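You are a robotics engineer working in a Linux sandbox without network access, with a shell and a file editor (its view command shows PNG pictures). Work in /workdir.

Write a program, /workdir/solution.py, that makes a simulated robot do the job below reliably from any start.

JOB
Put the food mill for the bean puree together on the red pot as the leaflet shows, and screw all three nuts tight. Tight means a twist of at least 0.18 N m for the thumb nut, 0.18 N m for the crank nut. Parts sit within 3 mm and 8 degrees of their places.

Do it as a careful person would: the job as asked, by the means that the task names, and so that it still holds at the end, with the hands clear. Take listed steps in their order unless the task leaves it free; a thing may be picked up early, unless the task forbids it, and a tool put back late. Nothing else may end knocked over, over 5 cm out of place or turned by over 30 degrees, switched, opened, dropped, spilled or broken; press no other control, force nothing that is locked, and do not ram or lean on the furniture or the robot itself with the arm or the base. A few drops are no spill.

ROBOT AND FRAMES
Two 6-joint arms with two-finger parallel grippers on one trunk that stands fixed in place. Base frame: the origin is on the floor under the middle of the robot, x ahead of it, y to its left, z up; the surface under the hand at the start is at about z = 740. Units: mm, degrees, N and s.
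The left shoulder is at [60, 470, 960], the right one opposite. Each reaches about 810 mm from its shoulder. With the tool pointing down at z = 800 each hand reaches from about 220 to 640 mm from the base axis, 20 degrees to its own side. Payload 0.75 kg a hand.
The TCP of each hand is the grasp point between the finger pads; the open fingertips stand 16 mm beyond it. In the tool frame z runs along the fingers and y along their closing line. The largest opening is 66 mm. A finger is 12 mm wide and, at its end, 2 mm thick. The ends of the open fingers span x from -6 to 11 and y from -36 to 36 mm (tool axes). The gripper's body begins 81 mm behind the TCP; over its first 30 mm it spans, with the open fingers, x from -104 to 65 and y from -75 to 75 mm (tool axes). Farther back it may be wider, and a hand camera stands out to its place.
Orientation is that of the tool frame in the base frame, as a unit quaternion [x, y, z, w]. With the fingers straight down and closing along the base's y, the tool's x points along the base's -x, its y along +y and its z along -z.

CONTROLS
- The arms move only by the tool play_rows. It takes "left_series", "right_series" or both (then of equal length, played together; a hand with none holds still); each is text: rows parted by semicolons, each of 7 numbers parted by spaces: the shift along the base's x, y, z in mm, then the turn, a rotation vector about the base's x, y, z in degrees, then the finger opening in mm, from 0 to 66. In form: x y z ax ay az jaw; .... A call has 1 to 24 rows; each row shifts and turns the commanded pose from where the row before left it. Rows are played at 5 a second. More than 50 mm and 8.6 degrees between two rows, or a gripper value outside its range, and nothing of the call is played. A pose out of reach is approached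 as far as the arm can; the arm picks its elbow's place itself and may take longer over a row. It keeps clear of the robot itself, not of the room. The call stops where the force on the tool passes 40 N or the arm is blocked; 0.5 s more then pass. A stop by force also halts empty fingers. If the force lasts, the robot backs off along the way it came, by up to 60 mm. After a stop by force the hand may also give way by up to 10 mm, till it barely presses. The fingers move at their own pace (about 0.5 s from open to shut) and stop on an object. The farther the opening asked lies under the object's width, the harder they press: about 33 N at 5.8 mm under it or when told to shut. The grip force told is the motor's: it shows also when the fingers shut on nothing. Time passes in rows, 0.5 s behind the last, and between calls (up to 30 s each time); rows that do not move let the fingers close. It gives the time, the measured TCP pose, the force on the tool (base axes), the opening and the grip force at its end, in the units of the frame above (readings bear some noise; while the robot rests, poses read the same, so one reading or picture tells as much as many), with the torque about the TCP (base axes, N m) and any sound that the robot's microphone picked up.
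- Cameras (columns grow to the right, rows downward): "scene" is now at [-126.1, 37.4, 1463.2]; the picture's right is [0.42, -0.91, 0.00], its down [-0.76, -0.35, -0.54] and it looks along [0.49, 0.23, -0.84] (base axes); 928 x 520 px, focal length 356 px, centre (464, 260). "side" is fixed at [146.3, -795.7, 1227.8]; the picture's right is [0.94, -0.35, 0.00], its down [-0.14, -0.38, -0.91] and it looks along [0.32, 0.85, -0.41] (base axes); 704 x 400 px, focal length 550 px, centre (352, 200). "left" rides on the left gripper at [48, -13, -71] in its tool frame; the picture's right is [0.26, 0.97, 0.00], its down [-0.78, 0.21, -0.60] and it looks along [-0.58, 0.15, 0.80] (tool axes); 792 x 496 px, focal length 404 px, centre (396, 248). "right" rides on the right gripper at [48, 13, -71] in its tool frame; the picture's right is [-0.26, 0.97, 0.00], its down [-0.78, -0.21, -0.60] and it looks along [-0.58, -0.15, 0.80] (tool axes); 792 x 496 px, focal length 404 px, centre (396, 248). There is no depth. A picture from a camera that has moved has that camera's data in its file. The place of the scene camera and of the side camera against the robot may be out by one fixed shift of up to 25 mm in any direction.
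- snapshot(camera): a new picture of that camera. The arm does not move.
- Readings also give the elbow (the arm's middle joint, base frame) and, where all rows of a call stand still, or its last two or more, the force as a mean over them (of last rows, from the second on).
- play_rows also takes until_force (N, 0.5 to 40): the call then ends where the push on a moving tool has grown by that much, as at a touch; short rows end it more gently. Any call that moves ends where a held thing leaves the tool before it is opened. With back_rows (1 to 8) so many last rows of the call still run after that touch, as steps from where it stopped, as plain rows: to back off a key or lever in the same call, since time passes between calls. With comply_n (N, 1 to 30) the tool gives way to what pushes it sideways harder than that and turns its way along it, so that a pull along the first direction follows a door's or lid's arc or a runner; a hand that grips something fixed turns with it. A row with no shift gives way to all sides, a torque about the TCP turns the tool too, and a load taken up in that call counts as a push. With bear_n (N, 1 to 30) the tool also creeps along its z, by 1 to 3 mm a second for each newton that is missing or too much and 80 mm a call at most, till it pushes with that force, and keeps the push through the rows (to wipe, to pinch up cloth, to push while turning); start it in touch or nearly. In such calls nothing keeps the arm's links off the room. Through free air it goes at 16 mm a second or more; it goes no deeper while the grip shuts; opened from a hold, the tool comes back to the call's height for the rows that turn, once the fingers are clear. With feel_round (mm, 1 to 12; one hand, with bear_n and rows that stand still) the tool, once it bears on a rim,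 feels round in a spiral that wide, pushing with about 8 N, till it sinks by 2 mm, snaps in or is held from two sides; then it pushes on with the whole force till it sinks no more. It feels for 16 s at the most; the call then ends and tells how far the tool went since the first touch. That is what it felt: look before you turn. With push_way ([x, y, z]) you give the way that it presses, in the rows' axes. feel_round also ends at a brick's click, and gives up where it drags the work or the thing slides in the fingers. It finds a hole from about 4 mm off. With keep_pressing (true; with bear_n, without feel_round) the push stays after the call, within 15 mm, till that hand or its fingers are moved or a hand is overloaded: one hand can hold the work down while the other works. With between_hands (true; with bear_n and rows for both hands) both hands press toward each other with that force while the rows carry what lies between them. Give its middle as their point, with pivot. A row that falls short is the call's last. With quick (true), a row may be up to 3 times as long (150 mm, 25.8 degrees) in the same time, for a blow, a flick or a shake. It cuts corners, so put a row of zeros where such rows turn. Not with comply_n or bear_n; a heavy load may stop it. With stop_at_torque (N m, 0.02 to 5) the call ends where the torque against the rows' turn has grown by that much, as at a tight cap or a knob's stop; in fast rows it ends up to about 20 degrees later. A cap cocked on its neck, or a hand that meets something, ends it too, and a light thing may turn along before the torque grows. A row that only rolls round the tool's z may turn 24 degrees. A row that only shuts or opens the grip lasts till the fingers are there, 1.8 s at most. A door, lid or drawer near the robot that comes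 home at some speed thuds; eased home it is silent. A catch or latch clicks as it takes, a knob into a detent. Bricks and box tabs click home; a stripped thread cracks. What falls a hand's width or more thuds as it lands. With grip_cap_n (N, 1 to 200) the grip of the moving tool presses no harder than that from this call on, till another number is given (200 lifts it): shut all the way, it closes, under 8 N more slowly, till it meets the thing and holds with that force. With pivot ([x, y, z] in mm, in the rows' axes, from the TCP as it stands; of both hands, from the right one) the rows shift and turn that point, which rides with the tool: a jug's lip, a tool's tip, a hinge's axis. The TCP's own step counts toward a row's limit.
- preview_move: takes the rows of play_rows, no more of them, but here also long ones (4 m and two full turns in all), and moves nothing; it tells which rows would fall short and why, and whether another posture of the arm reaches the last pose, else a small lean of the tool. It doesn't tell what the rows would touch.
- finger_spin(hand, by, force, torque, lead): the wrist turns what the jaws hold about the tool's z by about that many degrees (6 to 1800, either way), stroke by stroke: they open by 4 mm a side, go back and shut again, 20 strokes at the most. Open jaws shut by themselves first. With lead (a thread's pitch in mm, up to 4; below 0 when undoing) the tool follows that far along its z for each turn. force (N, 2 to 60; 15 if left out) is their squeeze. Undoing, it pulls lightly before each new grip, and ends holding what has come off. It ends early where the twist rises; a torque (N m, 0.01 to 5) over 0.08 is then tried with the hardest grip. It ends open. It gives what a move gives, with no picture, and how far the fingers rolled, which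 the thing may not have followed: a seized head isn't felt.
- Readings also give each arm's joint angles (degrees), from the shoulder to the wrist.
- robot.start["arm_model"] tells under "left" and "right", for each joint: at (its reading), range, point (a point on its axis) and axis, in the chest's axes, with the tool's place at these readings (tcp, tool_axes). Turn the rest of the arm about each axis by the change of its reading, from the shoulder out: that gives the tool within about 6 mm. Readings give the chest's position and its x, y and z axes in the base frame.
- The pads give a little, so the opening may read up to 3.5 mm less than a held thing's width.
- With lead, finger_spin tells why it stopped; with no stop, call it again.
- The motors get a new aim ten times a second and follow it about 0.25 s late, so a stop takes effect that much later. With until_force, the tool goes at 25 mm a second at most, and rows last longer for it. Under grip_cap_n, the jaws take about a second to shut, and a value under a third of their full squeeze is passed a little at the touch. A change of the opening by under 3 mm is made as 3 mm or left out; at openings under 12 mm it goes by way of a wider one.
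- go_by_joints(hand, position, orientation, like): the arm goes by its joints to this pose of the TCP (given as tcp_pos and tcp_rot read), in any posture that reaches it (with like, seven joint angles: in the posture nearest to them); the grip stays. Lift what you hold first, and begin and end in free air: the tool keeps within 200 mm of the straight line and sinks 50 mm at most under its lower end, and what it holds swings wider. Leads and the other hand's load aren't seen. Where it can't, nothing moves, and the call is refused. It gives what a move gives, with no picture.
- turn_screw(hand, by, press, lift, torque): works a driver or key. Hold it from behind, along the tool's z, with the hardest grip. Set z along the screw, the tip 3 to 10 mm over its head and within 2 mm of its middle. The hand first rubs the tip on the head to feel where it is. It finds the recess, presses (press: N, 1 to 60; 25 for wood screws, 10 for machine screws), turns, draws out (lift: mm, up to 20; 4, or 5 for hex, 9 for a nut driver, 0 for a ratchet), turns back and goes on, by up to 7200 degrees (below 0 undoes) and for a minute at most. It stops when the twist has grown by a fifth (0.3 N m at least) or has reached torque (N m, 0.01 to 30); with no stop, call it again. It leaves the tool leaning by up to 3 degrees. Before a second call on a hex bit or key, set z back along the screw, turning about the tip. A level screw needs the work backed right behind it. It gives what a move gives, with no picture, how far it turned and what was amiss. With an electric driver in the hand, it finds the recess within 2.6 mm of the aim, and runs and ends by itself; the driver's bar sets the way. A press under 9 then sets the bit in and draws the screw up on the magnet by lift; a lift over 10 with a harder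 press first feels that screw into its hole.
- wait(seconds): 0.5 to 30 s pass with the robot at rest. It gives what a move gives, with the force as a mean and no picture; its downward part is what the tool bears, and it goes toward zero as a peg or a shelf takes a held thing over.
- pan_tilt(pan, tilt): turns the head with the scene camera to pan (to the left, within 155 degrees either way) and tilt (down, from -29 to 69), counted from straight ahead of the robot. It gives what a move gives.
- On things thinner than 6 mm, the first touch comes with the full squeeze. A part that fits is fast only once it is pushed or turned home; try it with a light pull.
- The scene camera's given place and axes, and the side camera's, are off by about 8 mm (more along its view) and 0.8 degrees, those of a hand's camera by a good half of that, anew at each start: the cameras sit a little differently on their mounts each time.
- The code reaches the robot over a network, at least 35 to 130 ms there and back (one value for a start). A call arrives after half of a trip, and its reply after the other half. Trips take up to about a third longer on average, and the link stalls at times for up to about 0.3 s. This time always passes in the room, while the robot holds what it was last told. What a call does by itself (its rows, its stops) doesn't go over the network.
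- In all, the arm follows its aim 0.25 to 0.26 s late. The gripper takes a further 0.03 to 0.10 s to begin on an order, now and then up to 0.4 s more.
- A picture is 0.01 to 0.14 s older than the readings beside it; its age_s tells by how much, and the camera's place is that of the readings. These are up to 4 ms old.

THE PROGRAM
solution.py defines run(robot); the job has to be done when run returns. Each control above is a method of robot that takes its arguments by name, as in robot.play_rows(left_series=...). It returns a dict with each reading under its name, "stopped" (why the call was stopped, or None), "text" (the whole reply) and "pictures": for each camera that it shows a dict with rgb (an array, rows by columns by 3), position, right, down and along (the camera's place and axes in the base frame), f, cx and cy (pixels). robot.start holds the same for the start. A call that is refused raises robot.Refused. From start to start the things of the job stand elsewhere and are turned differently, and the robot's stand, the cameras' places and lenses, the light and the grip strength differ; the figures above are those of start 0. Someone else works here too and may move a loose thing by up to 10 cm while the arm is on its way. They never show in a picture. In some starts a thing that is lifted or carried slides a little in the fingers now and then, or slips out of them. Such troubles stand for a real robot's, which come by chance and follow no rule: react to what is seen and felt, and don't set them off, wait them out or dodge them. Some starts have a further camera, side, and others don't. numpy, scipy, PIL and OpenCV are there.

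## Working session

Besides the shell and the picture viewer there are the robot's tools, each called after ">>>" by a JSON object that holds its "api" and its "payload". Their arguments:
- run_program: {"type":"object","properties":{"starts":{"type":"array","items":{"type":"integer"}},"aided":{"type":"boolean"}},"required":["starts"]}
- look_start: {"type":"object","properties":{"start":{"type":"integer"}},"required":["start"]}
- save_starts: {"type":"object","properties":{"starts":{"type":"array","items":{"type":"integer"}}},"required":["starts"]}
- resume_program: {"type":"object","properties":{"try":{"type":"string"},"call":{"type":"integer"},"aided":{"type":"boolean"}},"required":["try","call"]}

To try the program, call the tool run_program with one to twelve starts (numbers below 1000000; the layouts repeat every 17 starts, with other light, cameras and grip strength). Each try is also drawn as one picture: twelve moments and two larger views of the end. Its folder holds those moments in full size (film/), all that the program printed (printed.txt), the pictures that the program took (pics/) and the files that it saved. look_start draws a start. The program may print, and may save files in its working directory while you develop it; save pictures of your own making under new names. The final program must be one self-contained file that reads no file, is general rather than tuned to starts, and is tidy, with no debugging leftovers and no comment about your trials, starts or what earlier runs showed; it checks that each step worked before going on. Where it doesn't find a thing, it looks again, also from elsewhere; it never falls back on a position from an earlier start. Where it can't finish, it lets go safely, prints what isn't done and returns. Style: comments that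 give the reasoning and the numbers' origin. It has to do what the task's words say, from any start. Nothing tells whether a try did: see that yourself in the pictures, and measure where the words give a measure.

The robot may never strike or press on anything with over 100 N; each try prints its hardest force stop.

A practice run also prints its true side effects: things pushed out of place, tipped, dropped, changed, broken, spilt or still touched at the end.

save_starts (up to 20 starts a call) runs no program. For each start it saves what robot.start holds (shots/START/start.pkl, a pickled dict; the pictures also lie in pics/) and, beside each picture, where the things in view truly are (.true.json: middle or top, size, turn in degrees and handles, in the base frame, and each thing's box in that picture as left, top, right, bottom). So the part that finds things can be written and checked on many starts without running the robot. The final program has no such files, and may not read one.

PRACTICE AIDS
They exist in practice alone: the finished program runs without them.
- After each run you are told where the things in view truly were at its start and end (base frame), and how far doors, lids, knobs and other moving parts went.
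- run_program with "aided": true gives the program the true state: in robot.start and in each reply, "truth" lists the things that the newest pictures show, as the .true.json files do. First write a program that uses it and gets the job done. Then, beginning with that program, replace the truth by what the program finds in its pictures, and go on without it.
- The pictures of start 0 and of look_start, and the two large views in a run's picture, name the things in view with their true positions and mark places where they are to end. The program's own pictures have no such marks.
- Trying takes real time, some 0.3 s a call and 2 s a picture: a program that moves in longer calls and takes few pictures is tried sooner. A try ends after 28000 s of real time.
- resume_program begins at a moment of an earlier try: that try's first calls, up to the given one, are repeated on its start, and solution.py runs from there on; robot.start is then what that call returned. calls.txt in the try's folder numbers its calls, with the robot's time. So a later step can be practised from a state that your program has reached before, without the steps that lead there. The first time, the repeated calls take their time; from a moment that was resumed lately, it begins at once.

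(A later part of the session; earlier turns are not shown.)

```bash
cd /workdir && cat src/l_mill.py src/m_nuts.py && cat dev/t_end.py && python dev/t_end.py '026*' '027*'
```

```text
# ----------------------------------------------------------------------------------------
# Laying the parts on their seats.
# ----------------------------------------------------------------------------------------

# For each part: what centres it, the height above its seat where it is clear of everything
# below, and the heights where it can catch on an edge. All follow from the parts' sizes.
FITS = {BOWL: (POT, 59, [12]), SIEVE: (BOWL, 98, [8]), PADDLE: (SIEVE, 95, [15.8]),
        BUSH: (PADDLE, 75, [61, 52.5]), BAR: (BOWL, 33, [22, 10]),
        THUMB_NUT: (BOWL, 23, [12]), CRANK: (PADDLE, 22, [15, 7.5]),
        CRANK_NUT: (PADDLE, 38, [12.5])}
SHOULDER = FITS[BAR][2][1]                      # where the shaft's square ends
ON_THREAD = {THUMB_NUT: 6.3, CRANK_NUT: 6.3}    # how high a nut rests before it is turned
SWIVEL = {BAR: .3, CRANK: 2.}   # degrees of turning to and fro for each mm of rubbing round


class Assembly(Fetching):
    def next_seat(self, part):
        """The pose that the part is to take, in the frame of the part that centres it."""
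        rise = UP * (SEAT[part] - SEAT.get(FITS[part][0], 0))
        if part is THUMB_NUT:
            taken = [inv(self.in_mill(BOWL)[0].T) @ nut.T for nut in self.in_mill(THUMB_NUT)]
            return pose(rise + (-STUD if taken and taken[0][0, 3] > 0 else STUD, 0, 0))
        if part is PADDLE:
            along = crank_side(self.world, self.in_mill(BOWL)[0].T)
            return upright(rise, along - yaw_of(self.in_mill(SIEVE)[0].T))
        return pose(rise)

    def on_carrier(self, part, seat):
        return self.in_mill(FITS[part][0])[0].T @ seat

    def goal(self, part, seat, height):
        """The tool's pose that holds the part so high above its seat."""
        return self.on_carrier(part, seat) @ pose(UP * height) @ inv(self.held['left'].T)

    def offset(self, part, seat):
        """Where the held part is in the frame of its seat."""
        return change_between(self.on_carrier(part, seat), self.left.tool @ self.held['left'].T)

    def approach(self, part, rolls):
        """Bring the held part to just above its close fit, and tell the seat."""
        arm, held, clear = self.left, self.held['left'], FITS[part][1]
        _, T = best_turn(self.room(), part, self.on_carrier(part, self.next_seat(part)), held.T,
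                         arm.width + 14, rolls)
        seat = inv(self.on_carrier(part, np.eye(4))) @ T
        # From a little behind, the camera sees past the held part to its seat.
        behind = self.goal(part, seat, clear + 20) @ pose((12 + min(part.bodies[0, 3], 60), 0, 0))
        self.travel(arm, self.overhead(arm, behind), speed=30.)
        self.sight(PUSHED if part is BOWL else None)
        arm.glide(within_reach(arm.chain, self.goal(part, seat, clear + 12)), held.place, speed=12.)
        self.sight()
        arm.settle(within_reach(arm.chain, self.goal(part, seat, clear + 12)), held.place, 1.5, 2)
        return seat

    def sight(self, sigma=None):
        """One picture shows both the held part and the mill, whatever the arm's errors are."""
        view = self.look(self.left)
        self.check_grip(self.left, view)
        self.measure_mill(view, sigma)

    def line_up(self, part, seat, sigma):
        arm, held, height = self.left, self.held['left'], FITS[part][2][0] + 5
        arm.glide(self.goal(part, seat, height), held.place, speed=8.)
        self.sight(sigma)
        arm.settle(self.goal(part, seat, height), held.place, within=0.7, tries=3)
        note('lined up', self.offset(part, seat))

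    def push(self, part, seat, height):
        """Aim the part at that height, and tell whether it gets within 3.5 mm of it or of where
        it rests. If it is caught, rub it round; the arm then presses with about 2 N a mm."""
        held, low_enough = self.held['left'], max(height, ON_THREAD.get(part, 0)) + 3.5
        self.left.glide(self.goal(part, seat, height), held.place, speed=2.5, touching=True)
        for radius in (2., 3.5):
            note('pushed to', height, self.offset(part, seat))
            if self.offset(part, seat)[2] > low_enough:
                self.stir(self.goal(part, seat, height), radius, SWIVEL.get(part, 0), held.place)
        return self.offset(part, seat)[2] < low_enough

    def stir(self, T, radius, swivel=0., pivot=PAD):
        """Circle outward from the tool's pose T, go on round, and come back to the middle."""
        path = []
        for i, size in enumerate(radius * np.minimum(np.r_[1:13, 0] / 4, 1)):
            turned = T @ upright(pivot, size * swivel * np.sin(0.8 * i)) @ pose(-pivot)
            path.append(self.world.joints_for('left', shifted(turned, size * heading(60 * i))))
        self.left.follow(path, 2, touching=True)

    def insert(self, part, rolls=(-180, 180)):
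        """Fetch the part and lower it on to its seat, or a nut on to its thread. Tells how high
        it has stayed."""
        self.fetch(part, self.on_carrier(part, self.next_seat(part)))
        arm, seat, rest = self.left, self.approach(part, rolls), ON_THREAD.get(part, 0.)
        heights = [catch - 7 for catch in FITS[part][2] if catch - 7 >= rest + 3] + [rest - 3]
        for attempt in range(4):
            self.line_up(part, seat, PUSHED if attempt else None)
            for height in heights:
                if not self.push(part, seat, height):
                    break
            # The hand may have come down while the part slid up in the fingers.
            self.check_grip(arm, self.look(arm))
            offset = self.offset(part, seat)
            note('inserted', offset)
            if offset[2] < (SHOULDER if part is BAR else rest) + 3.5 and norm(offset[3:5]) < 3.5:
                return offset[2]
        raise Trouble('the %s does not go on to its seat' % part.name)

    def centre_shaft(self):
        """The paddle has more play in the bowl than in the bar, so the bar may come to rest on
        the shaft's shoulder. Lead the shaft round by its tip, and the bar drops."""
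        arm, T = self.left, level(self.left.tool)
        tips = self.mill[1].place + UP * (SEAT[BAR] - BOWL_SEAT + SHOULDER + BAR.height + 4)
        T = shifted(T, tips - carried(T, (3, 0, FINGERTIP)))       # the middle of the fingertips
        arm.jaw = 30.
        arm.glide(T, PAD)
        arm.settle(T, PAD, within=1., tries=3)
        arm.grip(0)
        note('shaft', arm.width)
        for radius in (1.5, 3.):
            self.stir(T, radius)
        arm.relax()
        self.withdraw(arm, 30)

    def admit(self, thing):
        """Count the thing as part of the mill if a look from above shows it on its seat. The
        limits are the job's 3 mm with 1 mm for measuring, and half of its 8 degrees. A nut on
        its stud can't be far off, so it is given twice as much."""
        part, seat = thing.part, self.next_seat(thing.part)
        D, view = inv(self.on_carrier(part, seat)) @ thing.T, self.view_mill()
        seat, rest = self.on_carrier(part, seat), ON_THREAD.get(part, 0)
        self.world.assume(thing, seat @ upright(UP * np.clip(D[2, 3], 0, rest), yaw_of(D)), SEATED)
        if not self.confirm(view, thing, ASKEW):
            note('not seen on its seat', part.name)
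            return False
        D = inv(self.on_carrier(part, self.next_seat(part))) @ thing.T
        note('placed', part.name, D[:3, 3], lean_of(D), wrap(yaw_of(D), part.period or 1e-3))
        if (max(norm(D[:2, 3]), lean_of(D)) > (8 if rest else 4) or D[2, 3] > rest + 4
                or abs(wrap(yaw_of(D), part.period or 1e-3)) > 8):
            return False
        thing.rise = None if rest else SEAT[part]
        self.mill.append(thing)
        if part is BAR:                         # it hides the handles, and shows the yaw for them
            self.mill[1].shape, thing.shape = BRIDGED_BOWL, Shape(1.)
        return True

    def put_on(self, part):
        height = self.insert(part)
        self.left.relax()
        thing = self.let_go(self.left, SEATED, None)
        if height > SHOULDER / 2:
            self.centre_shaft()
        if not self.admit(thing):
            raise Trouble('the %s is not seen lying on its seat' % part.name)


# ----------------------------------------------------------------------------------------
# Screwing the nuts on.
# ----------------------------------------------------------------------------------------

STROKE = (-166., 166.)          # the wrist rolls 175 degrees either way
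LET_GO = 50.                    # an opening that clears the nut, and the knob beside it
THREAD = 6 * 360.               # a nut goes down by 6 mm, at a pitch of 1 mm
FOLLOW = 2.5                    # mm that the hand aims low, so as not to hold the nut back
TIPS = np.array([0, 0, FINGERTIP])
# The job asks for 0.18 N m. A reading scatters by 0.04, so the mean of two has to be 4.5 sigma
# above that. Once a nut bears, a degree adds 0.018 N m on a stud and 0.003 N m on the crank.
TIGHT, STEP = 0.31, {THUMB_NUT: 3.5, CRANK_NUT: 5.5}


class Screwing(Assembly):
    def __init__(self, robot):
        super().__init__(robot)
        self.tight = []                         # the nuts that are done
        self.turned, self.drags = 0., []        # of the nut at hand: its turn, the wrist's friction
        self.fork = None                        # the right hand's pose while it holds the crank

    def height_of(self, nut):
        """How far the nut still is above what it is to clamp."""
        return nut.place[2] - self.world.table - SEAT[nut.part]

    def centre_on(self, nut, above, within):
        """Set the wrist's axis on the nut, and the pads so far above its upper 12.5 mm."""
        arm, T = self.left, level(self.left.tool)
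        tips = self.world.table + SEAT[nut.part] + nut.part.height - 12.5 + above
        tips += np.clip(self.height_of(nut), 0, ON_THREAD[nut.part])
        T = shifted(T, np.r_[nut.place[:2], tips] - carried(T, TIPS))
        for _ in range(4):
            error = arm.error(T, TIPS)
            if norm(error[:2]) > within or abs(error[2]) > 2.5:
                arm.glide(T, TIPS, rest=2)

    def regrip(self, nut, roll):
        """Open, roll back, set the wrist's axis on the nut and shut. The hand may have drawn the
        mill along, so the nut is looked for where the fingers had it."""
        arm = self.left
        had = np.r_[carried(arm.tool, TIPS)[:2], nut.place[2]]
        self.world.assume(nut, upright(had), (3, 3, 1.5, .3, .3, 1))
        arm.relax()
        arm.grip(LET_GO)
        self.centre_on(nut, 1.5, within=4.)
        if arm.way[:5].any():
            arm.relax()
        self.steady_crank()
        arm.roll(roll)
        self.drags.append(abs(arm.twist))
        if not self.confirm(self.look(arm), nut, NUDGED):
            raise Trouble('the %s is not seen on its thread' % nut.part.name)
        self.centre_on(nut, 0., within=1.6)
        arm.grip(0)
        note('regrip: nut up', self.height_of(nut), nut.place[:2], 'w', arm.width, 'drag', self.drags[-1])
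        if not nut.part.grips[0].agrees(arm.width):
            raise Trouble('the %s is not between the fingers' % nut.part.name)
        arm.relax(FOLLOW)

    def tighten(self, nut, rolls):
        """Turn on in small steps and tell whether the nut got tight, or False if it doesn't bear
        yet. Fingers that slip walk off the nut, so they grip anew after ten steps; and the
        longer they slip, the less margin is asked for."""
        arm, step = self.left, STEP[nut.part]
        for enough in np.linspace(0.28, 0.19, 6):
            self.regrip(nut, np.clip(arm.rolled - 10 * step, rolls[0], rolls[1] - 11 * step))
            twists, drag = [0.], float(np.median(self.drags))
            while len(twists) <= 10 and np.mean(twists[-2:]) < TIGHT:
                arm.roll(arm.rolled + step)
                twists.append(arm.twist - drag)
            note('tighten', drag, np.array(twists))
            if np.mean(twists[-2:]) >= TIGHT or np.mean(twists[-6:]) > enough:
                return True
            if np.mean(twists[-6:]) < 0.07:
                return False
        raise Trouble('the fingers slip on the %s' % nut.part.name)

    def screw(self, nut, rolls):
        """Run the nut, which the fingers hold, down stroke by stroke till the twist rises, then
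        tighten it. A twist that rises early comes from a finger that has met something."""
        arm = self.left
        for _ in range(int(1.7 * THREAD / (rolls[1] - rolls[0])) + 3):
            start, stopped = arm.rolled, None
            if start < rolls[1] - 15:
                stopped = arm.roll(rolls[1], 11., stop_at_torque=0.11)['stopped']
            self.turned += arm.rolled - start
            note('stroke', self.turned / 360, arm.twist, stopped and stopped[20:70])
            nearly_down = self.turned > .75 * THREAD or self.height_of(nut) < 2
            if stopped and nearly_down and self.tighten(nut, rolls):
                self.tight.append(nut)
                arm.relax()
                self.withdraw(arm, LET_GO)
                return
            self.regrip(nut, rolls[0])
        raise Trouble('the %s does not get tight' % nut.part.name)

    def hold_nut(self, part, rolls):
        """Have the fingers shut on a nut that is on its thread: the last one if that isn't
        tight yet, or else a new one."""
        arm, nut = self.left, self.mill[-1]
        if nut.part is part and nut not in self.tight:
            roll = np.mean(rolls)
            facing = upright((0, 0, 0), bearing(nut.place - arm.chain.shoulder) - roll) @ DOWN
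            self.travel(arm, self.overhead(arm, shifted(facing, nut.place)))
            arm.jaw = LET_GO
            for above in (25, 1.5):
                self.confirm(self.look(arm), nut, NUDGED)
                self.centre_on(nut, above, within=2.)
            self.regrip(nut, rolls[0])
            return nut
        self.insert(part, (rolls[0], rolls[1] - 40))
        held, self.held['left'] = self.held['left'], None
        self.mill.append(self.stand(part, arm.tool @ held.T, SEATED, None))
        arm.relax(FOLLOW)
        self.turned, self.drags = 0., []
        return self.mill[-1]

    def screw_thumb_nut(self):
        self.screw(self.hold_nut(THUMB_NUT, STROKE), STROKE)
        self.view_mill()

    # --- the crank nut: the shaft would turn with it, so the right hand holds the crank ---

    def hold_crank(self, G):
        """Slide the right hand's fingers round the knob, to the pose G in the crank's frame. They
        leave it 2 mm either side, so that they can't tilt the crank or pull at the mill."""
        arm, crank, T = self.right, Thing(CRANK), self.in_mill(CRANK)[0].T
        arm.jaw = LET_GO
        self.travel(arm, T @ G @ pose((0, 0, -110)), speed=30.)
        for distance in (45, 0):
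            # This posture is new to the arm's model, so the knob is measured from here.
            self.fork, view = T @ G, self.look(arm)
            if not self.confirm(view, self.world.assume(crank, T, (5, 5, 5, .5, .5, 2)), NUDGED):
                raise Trouble('the crank is not seen by the right hand')
            note('knob', change_between(T, crank.T))
            T, self.fork = crank.T, crank.T @ G
            arm.glide(self.fork @ pose((0, 0, -distance)), FORK)
            arm.settle(self.fork @ pose((0, 0, -distance)), FORK, within=1.5, tries=2)
        arm.grip(30)

    def steady_crank(self):
        """The right wrist yields to the crank's push and sags with time: bring it back. The knob
        is tall, so the height matters less."""
        for _ in range(0 if self.fork is None else 3):
            if norm(self.right.error(self.fork, FORK)[:3] * (1, 1, .6)) > 4:
                note('fork off by', self.right.error(self.fork, FORK))
                self.right.glide(self.fork, FORK, speed=3.)

    def release_crank(self):
        arm = self.right
        arm.grip(LET_GO)
        arm.glide(arm.tool @ pose((0, 0, -90)), speed=10.)
        self.fork = None
        self.park(arm)
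        arm.jaw = arm.OPEN

    def screw_crank_nut(self):
        self.square_crank(0., within=8.)
        crank = self.in_mill(CRANK)[0]
        cost, fork = fork_round_knob(self.room(crank, *self.in_mill(CRANK_NUT)), crank.T)
        note('fork', cost, fork[:3, 3], fork[:3, 2])
        if cost == np.inf:
            raise Trouble('the right hand does not reach the crank')
        # The long side of the left gripper's body has to keep 65 degrees off the right hand.
        away = wrap(bearing(crank.place - self.left.chain.shoulder) - bearing(-fork[:3, 2]))
        rolls = max((STROKE[0], away - 65), (away + 65, STROKE[1]), key=np.diff)
        note('rolls', away, rolls)
        G = inv(crank.T) @ fork
        nut = self.hold_nut(CRANK_NUT, rolls)
        self.hold_crank(G)
        self.screw(nut, rolls)
        self.release_crank()
"""true end state of aided runs, against the pot and the bowl"""
import re,sys,glob
import numpy as np
w=lambda a,p=180:(a+p/2)%p-p/2
for d in sorted(sum((glob.glob('runs/'+a) for a in sys.argv[1:]),[])):
    T={}
    for l in open(d+'/truth.txt'):
        m=re.match(r'(\d+) (.*?) \[(.*?)\] yaw (\S+)',l); T[m[2]]=(np.array([float(x) for x in m[3].split(',')])[:2],float(m[4]))
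    P,B=T['enamel pot'],T['mill bowl']; inner=['sieve disc','mill paddle','spacer bush','bridge bar','crank nut']
    print(d[5:],'bowl-pot',B[0]-P[0],'worst from pot %.1f bowl %.1f'%tuple(max(np.linalg.norm(T[n][0]-X[0]) for n in inner) for X in(P,B)),
      '| yaw bowl %+d; paddle %+d %+d; crank %+d %+d'%(w(B[1]-P[1]),*[w(T[n][1]-X[1]) for n in('mill paddle','crank') for X in(P,B)]))
026_start35 bowl-pot [2. 0.] worst from pot 2.2 bowl 2.8 | yaw bowl -1; paddle -6 -5; crank +1 +2
026_start37 bowl-pot [1. 0.] worst from pot 1.4 bowl 1.0 | yaw bowl -2; paddle -5 -3; crank +3 +5
026_start38 bowl-pot [ 2. -1.] worst from pot 2.2 bowl 1.0 | yaw bowl -3; paddle -8 -5; crank -1 +2
026_start40 bowl-pot [ 0. -2.] worst from pot 2.2 bowl 2.2 | yaw bowl +0; paddle -3 -3; crank +4 +4
026_start41 bowl-pot [ 1. -1.] worst from pot 3.2 bowl 2.0 | yaw bowl -1; paddle -6 -5; crank +1 +2
026_start45 bowl-pot [ 1. -2.] worst from pot 3.6 bowl 2.0 | yaw bowl +0; paddle -3 -3; crank +4 +4
026_start47 bowl-pot [ 2. -1.] worst from pot 2.8 bowl 1.4 | yaw bowl -1; paddle -7 -6; crank +1 +2
026_start48 bowl-pot [2. 1.] worst from pot 2.2 bowl 1.4 | yaw bowl -1; paddle -5 -4; crank +2 +3
027_start50 bowl-pot [ 1. -1.] worst from pot 2.2 bowl 1.4 | yaw bowl -4; paddle -9 -5; crank -1 +3
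027_start51 bowl-pot [ 2. -1.] worst from pot 2.8 bowl 1.4 | yaw bowl -1; paddle -4 -3; crank +3 +4
027_start52 bowl-pot [1. 0.] worst from pot 2.2 bowl 1.4 | yaw bowl -1; paddle -6 -5; crank +1 +2
027_start53 bowl-pot [ 0. -2.] worst from pot 2.2 bowl 1.4 | yaw bowl +0; paddle -5 -5; crank +2 +2
027_start54 bowl-pot [ 1. -2.] worst from pot 3.2 bowl 1.0 | yaw bowl -2; paddle -7 -5; crank +0 +2
027_start56 bowl-pot [ 2. -1.] worst from pot 1.0 bowl 2.2 | yaw bowl -1; paddle -5 -4; crank +3 +4
027_start59 bowl-pot [ 1. -1.] worst from pot 2.2 bowl 1.0 | yaw bowl +0; paddle -4 -4; crank +3 +3
027_start60 bowl-pot [ 2. -1.] worst from pot 4.2 bowl 2.2 | yaw bowl -1; paddle -7 -6; crank +1 +2
027_start61 bowl-pot [ 1. -2.] worst from pot 4.1 bowl 2.0 | yaw bowl +0; paddle -6 -6; crank +1 +1
027_start63 bowl-pot [ 1. -1.] worst from pot 3.6 bowl 2.2 | yaw bowl -1; paddle -6 -5; crank +1 +2
027_start66 bowl-pot [ 1. -2.] worst from pot 2.8 bowl 1.4 | yaw bowl -2; paddle -6 -4; crank +1 +3
027_start67 bowl-pot [ 2. -1.] worst from pot 2.2 bowl 1.4 | yaw bowl +0; paddle -3 -3; crank +4 +4
```

```bash
cd /workdir && ls runs/027_start60 | grep -v fit_ | head -50; ls runs/027_start60/film; tail -15 runs/027_start60/truth.txt; cat dev/hooks.py; cat dev/t_mill.py
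```

```text
calls.txt
ck_10_0.pkl
ck_11_0.pkl
ck_1_0.pkl
ck_2_0.pkl
ck_3_0.pkl
ck_4_0.pkl
ck_5_0.pkl
ck_6_0.pkl
ck_7_0.pkl
ck_8_0.pkl
ck_9_0.pkl
film
film.png
fits.txt
notes.txt
pics
printed.txt
replies.txt
solution.py
truth.txt
00_0s.png
01_71s.png
02_129s.png
03_204s.png
04_298s.png
05_434s.png
06_606s.png
07_738s.png
08_913s.png
09_1083s.png
10_1344s.png
11_1632s.png
822 bridge bar [429.0, 212.0, 850.0] yaw 100.0 tilt 0 [845.0, 855.0]
822 crank [436.0, 179.0, 879.0] yaw -78.0 tilt 1 [855.0, 902.0]
822 thumb nut [408.0, 324.0, 864.0] yaw -97.0 tilt 0 [855.0, 874.0]
822 thumb nut [448.0, 102.0, 864.0] yaw -95.0 tilt 0 [855.0, 874.0]
822 crank nut [429.0, 211.0, 876.0] yaw -73.0 tilt 1 [865.0, 887.0]
823 enamel pot [426.0, 214.0, 782.0] yaw -79.0 tilt 0 [740.0, 825.0]
823 mill bowl [428.0, 213.0, 817.0] yaw -80.0 tilt 0 [767.0, 867.0]
823 sieve disc [429.0, 213.0, 779.0] yaw 158.0 tilt 0 [770.0, 789.0]
823 mill paddle [429.0, 212.0, 825.0] yaw -86.0 tilt 1 [772.0, 878.0]
823 spacer bush [429.0, 212.0, 824.0] yaw 127.0 tilt 1 [803.0, 845.0]
823 bridge bar [429.0, 212.0, 850.0] yaw 100.0 tilt 0 [845.0, 855.0]
823 crank [436.0, 179.0, 879.0] yaw -78.0 tilt 1 [855.0, 902.0]
823 thumb nut [408.0, 324.0, 864.0] yaw -97.0 tilt 0 [855.0, 874.0]
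823 thumb nut [448.0, 102.0, 864.0] yaw -95.0 tilt 0 [855.0, 874.0]
823 crank nut [429.0, 211.0, 876.0] yaw -73.0 tilt 1 [865.0, 887.0]


# ======================= development hooks =======================
import pickle, os, time, sys
np.set_printoptions(suppress=True, linewidth=220, precision=2)
NAMES={'enamel pot':POT,'mill bowl':BOWL,'sieve disc':SIEVE,'mill paddle':PADDLE,'spacer bush':BUSH,'bridge bar':BAR,'crank':CRANK,'thumb nut':THUMB_NUT,'crank nut':CRANK_NUT}
DEV={'calls':0,'t':0,'truth':{},'n':0,'last':None}
class Proxy:
    def __init__(self,robot): self._r=robot; self.start=robot.start; self.Refused=robot.Refused
    def __getattr__(self,name):
        f=getattr(self._r,name)
        def call(**k):
            o=f(**k); DEV['calls']+=1; DEV['t']=o.get('t',DEV['t'])
            if 'left_tcp_pos' in o: DEV['last']=o
            if 'left_tcp_pos' in o and name!='snapshot':
                with open('replies.txt','a') as g: print(DEV['calls'],name,'%.1f'%o['t'],*['%s %s'%(h[0].upper(),' '.join('%.2f'%x for x in [*o[h+'_tcp_pos'],*o[h+'_joint angles'],o[h+'_gripper_width'],o[h+'_grip_force'],*o[h+'_wrist_force'],*o[h+'_ft_torque']])) for h in ('left','right')],'L' if 'left_series' in k else 'R',file=g)
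            if o.get('sound'): note('SOUND',o['sound'])
            if o.get('stopped') and 'torque' not in o['stopped']: note('STOPPED',o['stopped'])
            if o.get('truth'):
                DEV['truth']=o['truth']
                with open('truth.txt','a') as g:
                    for t in truths():
                        if t['name'] in NAMES: print(DEV['calls'],t['name'],t['centre'],'yaw',t['yaw'],'tilt',t['tilt'],t['foot_top_z'],file=g)
            return o
        return call
def note(*a):
    with open('notes.txt','a') as f: print('[%d %.0fs]'%(DEV['calls'],DEV['t']),*[np.round(x,2) if isinstance(x,(float,np.floating)) else x for x in a],file=f)
def truths():
    t=DEV['truth']; return t['things'] if isinstance(t,dict) else t
TRACE={'view':None,'items':[]}
def flush_trace():
    v=TRACE['view']
    if v is not None and TRACE['items']:
        im=cv2.resize(TRACE['rgb'][...,::-1],None,fx=2,fy=2,interpolation=cv2.INTER_CUBIC)
        for k,(name,pix,good,sup,shown) in enumerate(TRACE['items']):
            for p in pix: cv2.circle(im,tuple(np.rint(((p+.5)*2-.5)*16).astype(int)),16,(0,255,0) if good else (255,0,255),-1,cv2.LINE_AA,4)
            cv2.putText(im,'%s %.2f %.2f'%(name,sup,shown),(8,28+26*k),0,.8,(0,200,0) if good else (255,0,255),2)
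        cv2.imwrite('fit_%04d.jpg'%TRACE['call'],im,[cv2.IMWRITE_JPEG_QUALITY,70])
    TRACE['items']=[]
def trace(bench,view,thing,fit,good):
    if view is not TRACE['view']: flush_trace(); TRACE.update(view=view,rgb=view.rgb,call=DEV['calls'])
    T0=bench.world.seen_from(view,thing)
    o=Outline(view,thing.shape,fit.T,bench.covering(view,thing))
    TRACE['items'].append((thing.part.name+('*' if thing.hand else ''),o.pixels,good,fit.support,fit.shown))
    with open('fits.txt','a') as f: print(DEV['calls'],view.camera,thing.part.name,'held' if thing.hand else '','OK' if good else '--','sup %.2f shown %.2f'%(fit.support,fit.shown),change_between(T0,fit.T),file=f)
def _named():
    out={k:v for k,v in globals().items() if isinstance(v,Part) or (isinstance(v,type) and v.__module__==Part.__module__)}
    for k,v in list(out.items()):
        if isinstance(v,Part):
            for i,g in enumerate(v.grips): out['%s.%d'%(k,i)]=g
    return out
def checkpoint(job,label,extra=None):
    flush_trace()
    ids={id(v):k for k,v in _named().items()}; ids[id(job.robot)]='robot'
    class P(pickle.Pickler):
        def persistent_id(s,o): return ids.get(id(o))
    with open('ck_%s.pkl'%label,'wb') as f: P(f).dump((job,DEV['calls'],extra))
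    note('=== checkpoint',label,'call',DEV['calls'],'cpu %.0f'%time.process_time())
def restore(robot,path):
    names=_named(); names['robot']=robot
    class U(pickle.Unpickler):
        def persistent_load(s,k): return names[k]
    job,DEV['calls'],extra=U(open(path,'rb')).load()
    return job,extra
_run=globals().get('run')
def run(robot):
    robot=Proxy(robot)
    try: (globals().get('main') or _run)(robot)
    finally: flush_trace(); note('end cpu %.0f'%time.process_time())
exec(open('/workdir/dev/t_held.py').read().split("if __name__")[0])
import time
def note(*a):
    if "missed" in a[0]: LOG.append("YAW%.0f"%a[1])
def trace(b,view,thing,fit,good): LOG.append('%s %.2f/%.2f'%(thing.part.name[:4],fit.support,fit.shown))
rng=np.random.default_rng(1)
def truth(run,call,name):
    best=None
    for l in open('runs/%s/truth.txt'%run):
        m=re.match(r'(\d+) (.*?) \[(.*?)\] yaw (\S+)',l)
        if int(m[1])>call: break
        if m[2]==name: best=float(m[4])
    return best
for run in sys.argv[1:]:
    for f in sorted(glob.glob('runs/%s/ck_[2-9]_*.pkl'%run)):
        job,_=restore(None,f); call=DEV['calls']
        if call not in _index(run) or 'left' not in picfile(run,call): continue
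        for t in job.world.things+job.standing: t.shape=t.part and t.part.shape
        if job.in_mill(BAR): job.mill[1].shape,job.in_mill(BAR)[0].shape=BRIDGED_BOWL,Shape(1.)
        arm=job.left; arm.look=lambda:View('left',picture(run,call),arm.q); view=job.look(arm)
        pot,bowl=job.mill[:2]; B=bowl.T.copy(); size=rng.choice([1,4])
        d=rng.uniform(-1,1,3)*(6,6,4)*size; M=B@upright((d[0],d[1],0),d[2])@inv(B); dp=rng.uniform(-4,4)
        for t in job.mill: t.T=M@t.T if t is not pot else upright((M@t.T)[:3,3],yaw_of(t.T)+dp)
        LOG.clear(); t0=time.time()
        try: job.measure_mill(view,PUSHED)
        except Trouble as e: LOG.append('TROUBLE')
        e=change_between(B,bowl.T)[[0,1,5]]; ta=wrap(truth(run,call,'mill bowl')-truth(run,call,'enamel pot'),180)
        print(run[-2:],f[-7:-4],'pert',d.round(),'%.0f'%dp,'err',e.round(1),'askew %.1f true %.0f'%(wrap(yaw_of(bowl.T)-yaw_of(pot.T),180),ta),*LOG[:3],LOG[-1]*(LOG[-1]=='TROUBLE'),'%.1fs'%(time.time()-t0),flush=True)
```

```bash
cd /workdir && cat src/e_world.py src/h_plan.py
```

```text
# ----------------------------------------------------------------------------------------
# Where things are and how the robot is really built: one least-squares problem over all fits.
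# ----------------------------------------------------------------------------------------

class Chain:
    """The joints of one arm: waist, shoulder, elbow, forearm roll, wrist pitch, wrist roll.
    With all at zero the arm points straight up. Lengths come from the robot's arm_model."""

    def __init__(self, start, hand):
        model = start['arm_model'][hand]
        used = [i for i, (low, high) in enumerate(model['range']) if high > low]
        points = np.array(model['point'], float)[used]
        self.limits = np.array(model['range'], float)[used]
        self.shoulder = points[1] + np.rint(start['chest position'])
        self.sense = float(np.sign(model['axis'][0][2]))       # the left arm is a mirror image
        self.upper, self.fore = norm(points[2] - points[1]), norm(points[4] - points[2])
        self.hand = norm(model['tcp'] - points[4])
        # The elbow stands to the front of the upper arm's line by this angle.
        self.crook = np.arccos((points[2] - points[1])[2] / self.upper) / RAD
        forward = heading(self.sense * model['at'][0]) @ (points[2] - points[1])
        self.crook = np.sign(forward) * self.crook - model['at'][1]

    def frames(self, q):
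        """The pose of each joint's link, and last that of the tool."""
        s, T, out = self.sense, pose(self.shoulder), []
        elbow = self.upper * np.array([np.sin(self.crook * RAD), 0, np.cos(self.crook * RAD)])
        for place, turn in (((0, 0, 0), (0, 0, s * q[0])), ((0, 0, 0), (0, q[1], 0)),
                            (elbow, (0, q[2], 0)), ((0, 0, self.fore), (0, 0, s * q[3])),
                            ((0, 0, 0), (0, q[4], 0)), ((0, 0, self.hand), (0, 0, s * q[5]))):
            T = T @ pose(place, turn)
            out.append(T)
        return out

    def tool(self, q):
        return self.frames(q)[-1]

    def axes(self, q):
        """Direction of each joint's axis, and a point on it."""
        F = self.frames(q)
        return (np.array([f[:3, 1] if i in (1, 2, 4) else self.sense * f[:3, 2]
                          for i, f in enumerate(F)]), np.array([f[:3, 3] for f in F]))

    def stretch(self, T):
        """Distance from the shoulder to the wrist when the tool is at T."""
        return norm(T[:3, 3] - self.hand * T[:3, 2] - self.shoulder)

    def joints(self, T):
        """The joint angles (elbow up, wrist bent down) for tool pose T, or for the nearest."""
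        wrist = T[:3, 3] - self.hand * T[:3, 2] - self.shoulder
        a, b, waist = self.upper, self.fore, bearing(wrist)
        bend = np.arccos(np.clip((wrist @ wrist - a * a - b * b) / (2 * a * b), -1, 1))
        rise = np.arctan2(norm(wrist[:2]), wrist[2]) - np.arctan2(b * np.sin(bend),
                                                                  a + b * np.cos(bend))
        M = (inv(upright((0, 0, 0), waist) @ pose(turn=(0, (rise + bend) / RAD, 0))) @ T)
        return np.array([self.sense * waist, rise / RAD - self.crook, bend / RAD + self.crook,
                         self.sense * bearing(M[:2, 2]), np.arccos(np.clip(M[2, 2], -1, 1)) / RAD,
                         self.sense * bearing((-M[2, 0], M[2, 1]))])

    def levers(self, q):
        """How far elbow, wrist and TCP stand out beyond the joint before them, in metres."""
        F = self.frames(q)
        return np.diff([F[0][:3, 0] @ F[i][:3, 3] for i in (1, 2, 4, 5)]) / 1000

    def weight(self, q):
        """Gravity's torque on shoulder, elbow and wrist pitch, each about 1 at full stretch."""
        upper, fore, hand = self.levers(q)
        return np.array([0, 1.8 * upper + 1.3 * fore + 0.4 * hand, 2.8 * fore + 0.8 * hand, 0,
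                         5 * hand, 0])


class Thing:
    """A part on the table, on other parts or in a hand, with the fits since it last moved."""

    def __init__(self, part, hand=None, rise=None):
        """`rise` is the height of its underside above the table, if that is known."""
        self.part, self.hand, self.rise = part, hand, rise
        self.shape = part and part.shape
        self.T = self.prior = self.firmness = self.fits = None
        # Its covariance if the robot's unknowns were known, and how it follows them.
        self.covariance = self.follows = None

    @property
    def place(self):
        return self.T[:3, 3].copy()


class World:
    """The unknowns are the table's height, each camera's place on its mount, each arm's joint
    zeros, sag and stand, and the pose of every Thing."""

    MOUNT, ZERO, SAG, STAND = slice(0, 6), slice(6, 12), slice(12, 18), slice(18, 24)
    # Priors, from the errors that the robot's description gives for cameras and readings.
    ARM_SIGMA = ([3, 3, 6, .5, .5, .5] + [1, 1, 1, 2, 2, 2.5] + [1e-3, .2, .2, 1e-3, .2, 1e-3]
                 + [2, 2, 1, .15, .15, 1e-3])
    HEAD_SIGMA = [15, 15, 15, .8, .8, .8] + [1e-3] * 18
    JITTER = np.array([.15, .15, .15, .04, .04, .04])          # of one picture's camera pose

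    def __init__(self, start):
        self.chains = {hand: Chain(start, hand) for hand in ('left', 'right')}
        self.mounts = {}
        for hand in self.chains:
            tool = from_quaternion(start[hand + '_tcp_pos'], start[hand + '_tcp_rot'])
            self.mounts[hand] = inv(tool) @ View(hand, start['pictures'][hand]).given
        self.first = {'left': 1, 'right': 25, 'scene': 49}
        sigma = np.array([4.] + 2 * self.ARM_SIGMA + self.HEAD_SIGMA)
        self.values, self.covariance = np.zeros(len(sigma)), np.diag(sigma ** 2)
        # The normal equations of the priors and of the forgotten fits.
        self.firmness, self.pull = np.diag(sigma ** -2), np.zeros(len(sigma))
        self.things = []

    @property
    def table(self):
        return 740. + self.values[0]

    def errors(self, camera):
        return self.values[self.first[camera]:self.first[camera] + 24]

    def true_joints(self, hand, q):
        errors = self.errors(hand)
        return q + errors[self.ZERO] + errors[self.SAG] * self.chains[hand].weight(q)

    def stand(self, hand):
        base = pose(self.chains[hand].shoulder)
        return nudged(base, self.errors(hand)[self.STAND]) @ inv(base)

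    def tool(self, hand, q):
        """Where the tool truly is when the joints read q."""
        return self.stand(hand) @ self.chains[hand].tool(self.true_joints(hand, q))

    def joints_for(self, hand, T):
        """What the joints read when the tool truly is at T."""
        true = self.chains[hand].joints(inv(self.stand(hand)) @ T)
        return 2 * true - self.true_joints(hand, true)

    def mount(self, hand):
        return nudged(self.mounts[hand], self.errors(hand)[self.MOUNT])

    def eye(self, view):
        """Where the camera truly was."""
        if view.joints is None:
            return nudged(view.given, self.errors('scene')[self.MOUNT])
        return self.tool(view.camera, view.joints) @ self.mount(view.camera)

    def seen_from(self, view, thing):
        """The thing's pose in the camera's frame."""
        return inv(self.mount(view.camera) if thing.hand else self.eye(view)) @ thing.T

    def assume(self, thing, T, sigma):
        """Start afresh with the thing at T in the base frame; `sigma` tells how sure that is
        along the part's own axes. In a hand, both go by the tool's axes, and the part pivots
        between the pads."""
        if thing in self.things:
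            self.forget(thing)
        if thing.rise is not None:
            T = shifted(T, UP * (self.table + thing.rise - T[2, 3]))
        spread = np.diag(np.array(sigma, float))
        if thing.hand:
            R, lever = T[:3, :3].T, T[:3, 3] - PAD
            spread = np.block([[R, R @ np.cross(np.eye(3), lever).T * RAD], [0 * R, R]]) @ spread
        thing.T, thing.prior, thing.fits = T, T, []
        thing.firmness = np.linalg.inv(spread @ spread.T)
        self.things.append(thing)
        self.condense(thing)
        return thing

    def suppose(self, thing, T, sigma):
        """The same for a trial, which is not kept."""
        self.things.remove(self.assume(thing, T, sigma))
        return thing

    def forget(self, thing):
        """Keep just what the thing's fits tell about the robot."""
        H, g, _ = self.condense(thing)
        self.firmness, self.pull = self.firmness + H, self.pull + g + H @ self.values
        self.things.remove(thing)

    def sensitivity(self, view, thing):
        """The thing's pose in the camera's frame, and how it changes with the robot's unknowns
        and with the camera's own jitter."""
        T = self.seen_from(view, thing)

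        def about(axes, points):                # the camera turns: the thing goes the other way
            return np.c_[np.cross(axes, points) * RAD, -axes].T

        def frame_moves(F):
            slide = np.r_[-F[:3, :3], np.zeros((3, 3))]
            return np.c_[slide, about(F[:3, :3].T, F[:3, 3])]

        whole = np.zeros((6, len(self.values)))
        J = whole[:, self.first[view.camera]:]
        J[:, self.MOUNT] = frame_moves(inv(T))
        if view.joints is not None and not thing.hand:
            chain = self.chains[view.camera]
            axes, points = chain.axes(self.true_joints(view.camera, view.joints))
            local = inv(thing.T) @ self.stand(view.camera)
            J[:, self.ZERO] = about(axes @ local[:3, :3].T, carried(local, points))
            J[:, self.SAG] = J[:, self.ZERO] * chain.weight(view.joints)
            J[:, self.STAND] = frame_moves(local @ pose(chain.shoulder))
        return T, whole, J[:, self.MOUNT] * self.JITTER * (0.5 if thing.hand else 1)

    def expect(self, view, thing):
        """The pose in which the picture should show the thing, and its covariance."""
        T, J, jitter = self.sensitivity(view, thing)
        J = J + thing.follows
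        return T, J @ self.covariance @ J.T + thing.covariance + jitter @ jitter.T

    def condense(self, thing, fresh=None):
        """The normal equations that the thing gives for the robot's unknowns once its own are
        eliminated, and its own step. A fit that disagrees with the others counts less."""
        n = len(self.values)
        H, g, firm = np.zeros((n + 6, n + 6)), np.zeros(n + 6), thing.firmness.copy()
        if thing.rise is not None:
            pair, tie, firm[2, 2] = [0, n + 2], np.array([1, -1]) * firm[2, 2], 0
            H[np.ix_(pair, pair)] += np.array([tie, -tie])
            g[pair] += tie * (thing.T[2, 3] - self.table - thing.rise)
        H[n:, n:] += firm
        g[n:] += firm @ change_between(thing.T, thing.prior)
        for fit in thing.fits:
            T, J, jitter = self.sensitivity(fit, thing)
            noise = fit.root @ jitter
            white = np.linalg.inv(np.linalg.cholesky(np.eye(6) + noise @ noise.T))
            miss = white @ (fit.wish - fit.root @ change_between(fit.T, T))
            J = white @ fit.root @ np.c_[J, np.eye(6)]
            weight = 1. if fit is fresh else 1 / (1 + miss @ miss / 25)
            H, g = H + weight * J.T @ J, g + weight * J.T @ miss
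        thing.covariance = np.linalg.inv(H[n:, n:])
        thing.follows = -thing.covariance @ H[n:, :n]
        step = thing.covariance @ g[n:]
        return H[:n, :n] + H[:n, n:] @ thing.follows, g[:n] - H[:n, n:] @ step, step

    def learn(self, thing, fit):
        """Take in one more fit, by two Gauss-Newton steps."""
        thing.fits.append(fit)
        for fresh in (fit, None):
            Hs, gs, steps = zip(*(self.condense(other, fresh) for other in self.things))
            self.covariance = np.linalg.inv(self.firmness + sum(Hs))
            change = self.covariance @ (self.pull - self.firmness @ self.values + sum(gs))
            self.values += change
            for other, step in zip(self.things, steps):
                other.T = nudged(other.T, step + other.follows @ change)


# ----------------------------------------------------------------------------------------
# Choosing grasps and places: what is in reach, and what keeps the hand clear.
# ----------------------------------------------------------------------------------------

DOWN = pose(turn=(0, 180, 0))
FORK = np.array([3., 0, 2])     # where the knob lies between the fingers, in the tool's frame
REACH = 588.            # shoulder to wrist; the arm is straight at 606, and soft just before


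def level(T):
    """The tool pose T, set straight down."""
    return righted(T @ DOWN) @ DOWN


def within_reach(chain, T):
    """The tool pose T, drawn in toward the shoulder as far as it has to be."""
    wrist = T[:3, 3] - chain.hand * T[:3, 2] - chain.shoulder
    farthest = np.sqrt(max((REACH + 6) ** 2 - wrist[2] ** 2, 0))
    return shifted(T, -heading(bearing(wrist)) * max(norm(wrist[:2]) - farthest, 0))


@functools.lru_cache(maxsize=None)
def hand_points(opening):
    """Points on the outside of the gripper, in the tool's frame."""
    points = []
    for depth in np.arange(0, 97, 6.):          # the fingers widen from the tips to their slides
        back, front = max(-1.8 - .36 * depth, -25), 7.8 + .21 * depth if depth < 45 else 32
        points += [(x, side * (opening / 2 + y), FINGERTIP - depth)
                   for x in np.linspace(back, front, 2 + int(depth / 18)) for side in (1, -1)
                   for y in (0, min(2.5 + .43 * depth, 31))]
    points += [(x, y, -81) for x in np.linspace(-104, 65, 13) for y in np.linspace(-75, 75, 11)]
    points += [(x, y, -58) for x in (40, 53, 66) for y in (-28, -14, 0, 14, 28)]       # camera
    points += [(*(60 * heading(a))[:2], z) for a in range(0, 360, 45) for z in (-140, -210)]
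    return np.array(points)


def bodies_at(part, T):
    """The part's rings (x, y, inner radius, outer radius, top) in the base frame."""
    rings = part.bodies.copy()
    tops = carried(T, rings[:, [0, 1, 4]])
    rings[:, :2], rings[:, 4] = tops[:, :2], tops[:, 2]
    return rings


def gap_between(these, those):
    """The least distance between two sets of rings in plan view."""
    apart = np.hypot(these[:, :1] - those[:, 0], these[:, 1:2] - those[:, 1])
    return float((apart - these[:, 3:4] - those[:, 3]).min())


class Room:
    """What a hand must keep clear of. Hands come from above, so everything counts as solid
    from its top down."""

    def __init__(self, world, things, reserved=(), spare=0.):
        """`reserved` are further rings that have to stay free. Plans for later keep `spare` mm
        in hand, since things will then be measured a little differently."""
        self.world, self.spare = world, spare
        stands = [(*chain.shoulder[:2], 0, 75, 1000) for chain in world.chains.values()]
        self.rings = np.vstack([stands, *reserved] + [bodies_at(t.part, t.T) for t in things])

    def gaps(self, T, opening):
        """The hand's distance from each ring and from the platform. The robot itself keeps off
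        that as if the fingers were wide open."""
        points, rings = carried(T, hand_points(round(opening))), self.rings
        rings = rings[np.linalg.norm(rings[:, :2] - T[:2, 3], axis=1) < rings[:, 3] + 260]
        radius = np.hypot(points[:, :1] - rings[:, 0], points[:, 1:2] - rings[:, 1])
        aside = np.maximum(np.maximum(rings[:, 2] - radius, radius - rings[:, 3]), 0)
        above = np.maximum(points[:, 2:] - rings[:, 4], 0)
        widest = carried(T, hand_points(round(Arm.OPEN)))
        platform = np.hypot(*np.maximum(widest[:, ::2] - PLATFORM, 0).T).min()
        return np.r_[np.hypot(aside, above).min(0), platform]

    def gap_round(self, part, T):
        """How far the part, standing at T, is from the others in plan view."""
        own = bodies_at(part, T)
        return min(gap_between(own, self.rings), (own[:, 0] - own[:, 3]).min() - PLATFORM[0])

    def cost(self, hand, T, opening, least_gap=5.):
        """How awkward the tool pose is; infinite if it is out of reach or too tight."""
        chain = self.world.chains[hand]
        if chain.stretch(T) >= REACH - 2 * self.spare:
            return np.inf
        q = self.world.joints_for(hand, T)
        play = np.minimum(q - chain.limits[:, 0], chain.limits[:, 1] - q)
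        if q[4] < 14 or abs(q[3]) > 140 or np.any(play < (8, 1.5, 8, 8, 8, 8)):
            return np.inf
        gaps = self.gaps(T, opening)
        if gaps.min() < least_gap + self.spare:
            return np.inf
        return (float(np.sum(np.maximum(24 - gaps, 0) ** 2)) / 20 + (abs(q[3]) + abs(q[5])) / 40
                + max(25 - q[4], 0) / 2 + max(chain.stretch(T) - 540, 0) ** 2 / 250)

    def cost_of_grasp(self, hand, part, T, grasp):
        """The same for a grasp of the part at T. Far out, the hand has to draw in as it rises,
        so the part needs room on that side till it is over the mill's studs."""
        cost = grasp.cost + self.cost(hand, T @ grasp.G, grasp.grip.opening)
        if cost < np.inf:
            raised = shifted(T @ grasp.G, UP * (BOWL_SEAT + BOWL.height))
            drawn = (within_reach(self.world.chains[hand], raised) - raised)[:3, 3]
            if drawn.any() and self.gap_round(part, shifted(T, drawn)) < 6:
                return np.inf
        return cost


class Grasp:
    """A tool pose `G` in a part's frame: turned by `yaw`, tilted about the closing line so as
    to reach farther, and leaning across it so as to keep clear of something."""

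    def __init__(self, grip, yaw, tilt=0., lean=0.):
        self.grip, self.yaw, self.tilt, self.lean = grip, yaw, tilt, lean
        R = upright((0, 0, 0), yaw) @ pose(turn=(0, -tilt, 0)) @ pose(turn=(lean, 0, 0)) @ DOWN
        corners = [(x, y * (grip.opening / 2 + 2.5), FINGERTIP)
                   for x in (-1.8, 7.8) for y in (1, -1)]
        lowest = carried(R, corners)[:, 2].min()
        self.G = shifted(R, grip.place - np.r_[carried(R, grip.pad)[:2], lowest])
        self.cost = abs(tilt) / 3 + abs(lean)

    @property
    def held(self):
        """The part's pose in the tool's frame: the flat pads square it up when they close."""
        return inv(Grasp(self.grip, self.yaw, self.tilt).G)


@functools.lru_cache(maxsize=None)
def grasps(part, for_fitting):
    """Parts are fitted with the tool upright; they are only carried over with a tilt."""
    found = []
    for grip in part.grips:
        if grip.for_fitting or not for_fitting:
            tilts = (0,) if for_fitting else (0, 10, 20, 28, 35, 40, 44, 48, -10, -20, -28)
            leans = (0, 8, -8) if part in (BAR, CRANK) and grip.for_fitting else (0,)
            found += [Grasp(grip, yaw, tilt, lean)
                      for tilt in tilts for yaw in grip.yaws for lean in leans]
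    return found


def turns(part):
    """The turns about its axis after which the part is the same as before."""
    return range(0, 360, part.period or 15)


def best_turn(room, part, seat, held, opening, rolls=(-180, 180)):
    """The cost and the pose of the part for the handiest way to lay it on its seat, with the
    wrist's roll within the given range."""
    chain, choices = room.world.chains['left'], []
    for turn in turns(part):
        T = seat @ upright((0, 0, 0), turn)
        handy = rolls[0] < chain.sense * chain.joints(T @ inv(held))[5] < rolls[1]
        choices.append((room.cost('left', T @ inv(held), opening, 0) if handy else np.inf, T))
    return min(choices, key=lambda choice: choice[0])


def crank_side(world, T):
    """Of the two ways along the bar of a mill at T, the one toward the right shoulder."""
    toward = bearing(world.chains['right'].shoulder - T[:3, 3])
    return toward + wrap(yaw_of(T) - toward, 180)


def mill_at(world, T):
    """The rings of the whole mill on a pot at T."""
    T = upright(T[:3, 3], crank_side(world, T))
    parts = [(BOWL, 0), (PADDLE, 0), (CRANK, 0), (THUMB_NUT, STUD), (THUMB_NUT, -STUD)]
    return np.vstack([bodies_at(POT, T)] + [bodies_at(part, T @ pose((x, 0, SEAT[part])))
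                                            for part, x in parts])


def fork_round_knob(room, crank):
    """The cost and the pose for the right hand to reach in from the side, its camera on top
    and its fingers either side of the crank's knob. The left hand needs the room above."""
    knob, choices = carried(crank, (KNOB, 0, 37)), []
    for aside in range(-45, 46, 5):
        for pitch in (15, 20):
            R = (upright((0, 0, 0), yaw_of(crank) + 180 + aside) @ pose(turn=(0, 90 + pitch, 0))
                 @ upright((0, 0, 0), 180))
            T = shifted(R, knob - carried(R, FORK))
            choices.append((room.cost('right', T, 30, 2) + abs(aside) / 6 + pitch / 5, T))
    return min(choices, key=lambda choice: choice[0])


def fitting_grasp(room, part, T, seat):
    """The left hand's best grasp of the part at T for laying it on its seat, or None."""
    best, least = None, np.inf
    for grasp in grasps(part, True):
        cost = room.cost_of_grasp('left', part, T, grasp)
        if cost < least and part.period and seat is not None:
            cost += best_turn(room, part, seat, grasp.held, grasp.grip.opening)[0]
        if cost < least:
            best, least = grasp, cost
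    return best


def carrying_grasps(room, hand, part, T):
    """The hand's possible grasps of the part at T: the best for each grip and tilt."""
    best = {}
    for grasp in grasps(part, False):
        key = (id(grasp.grip), grasp.tilt)
        cost = room.cost_of_grasp(hand, part, T, grasp)
        if cost < best.get(key, (np.inf,))[0]:
            best[key] = (cost, grasp)
    return sorted(best.values(), key=lambda choice: choice[0])


UPRIGHT, TILTED, RIGHT_HAND = 0, 1, 2           # a part's ways to be taken, the handiest first


def can_take(room, way, part, T, seat=None):
    if way == UPRIGHT:
        return fitting_grasp(room, part, T, seat) is not None
    return any(room.cost_of_grasp('left' if way == TILTED else 'right', part, T, grasp) < np.inf
               for grasp in grasps(part, False))


def plan_carry(room, hand, part, T, spots, suits):
    """A grasp at T and a pose on one of the (ranked) spots that `suits`, or None."""
    choices, best, least = carrying_grasps(room, hand, part, T), None, np.inf
    shoulder = room.world.chains[hand].shoulder
    for spot_cost, spot in spots:
        # The part turns with the arm's waist, and the wrist can add to that.
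        swing = bearing(spot - shoulder) - bearing(T[:3, 3] - shoulder)
        for grasp_cost, grasp in choices:
            for turn in (0, 25, -25, 50, -50, 90, -90):
                if spot_cost + grasp_cost >= least:
                    break
                there = upright(spot, yaw_of(T) + swing + turn)
                there = there @ pose(-grasp.grip.place * (1, 1, 0))
                if room.gap_round(part, there) < 10:
                    continue
                cost = spot_cost + grasp_cost + room.cost_of_grasp(hand, part, there, grasp)
                if cost < least and suits(there):
                    best, least = (grasp, there), cost
                    break
    return best
```

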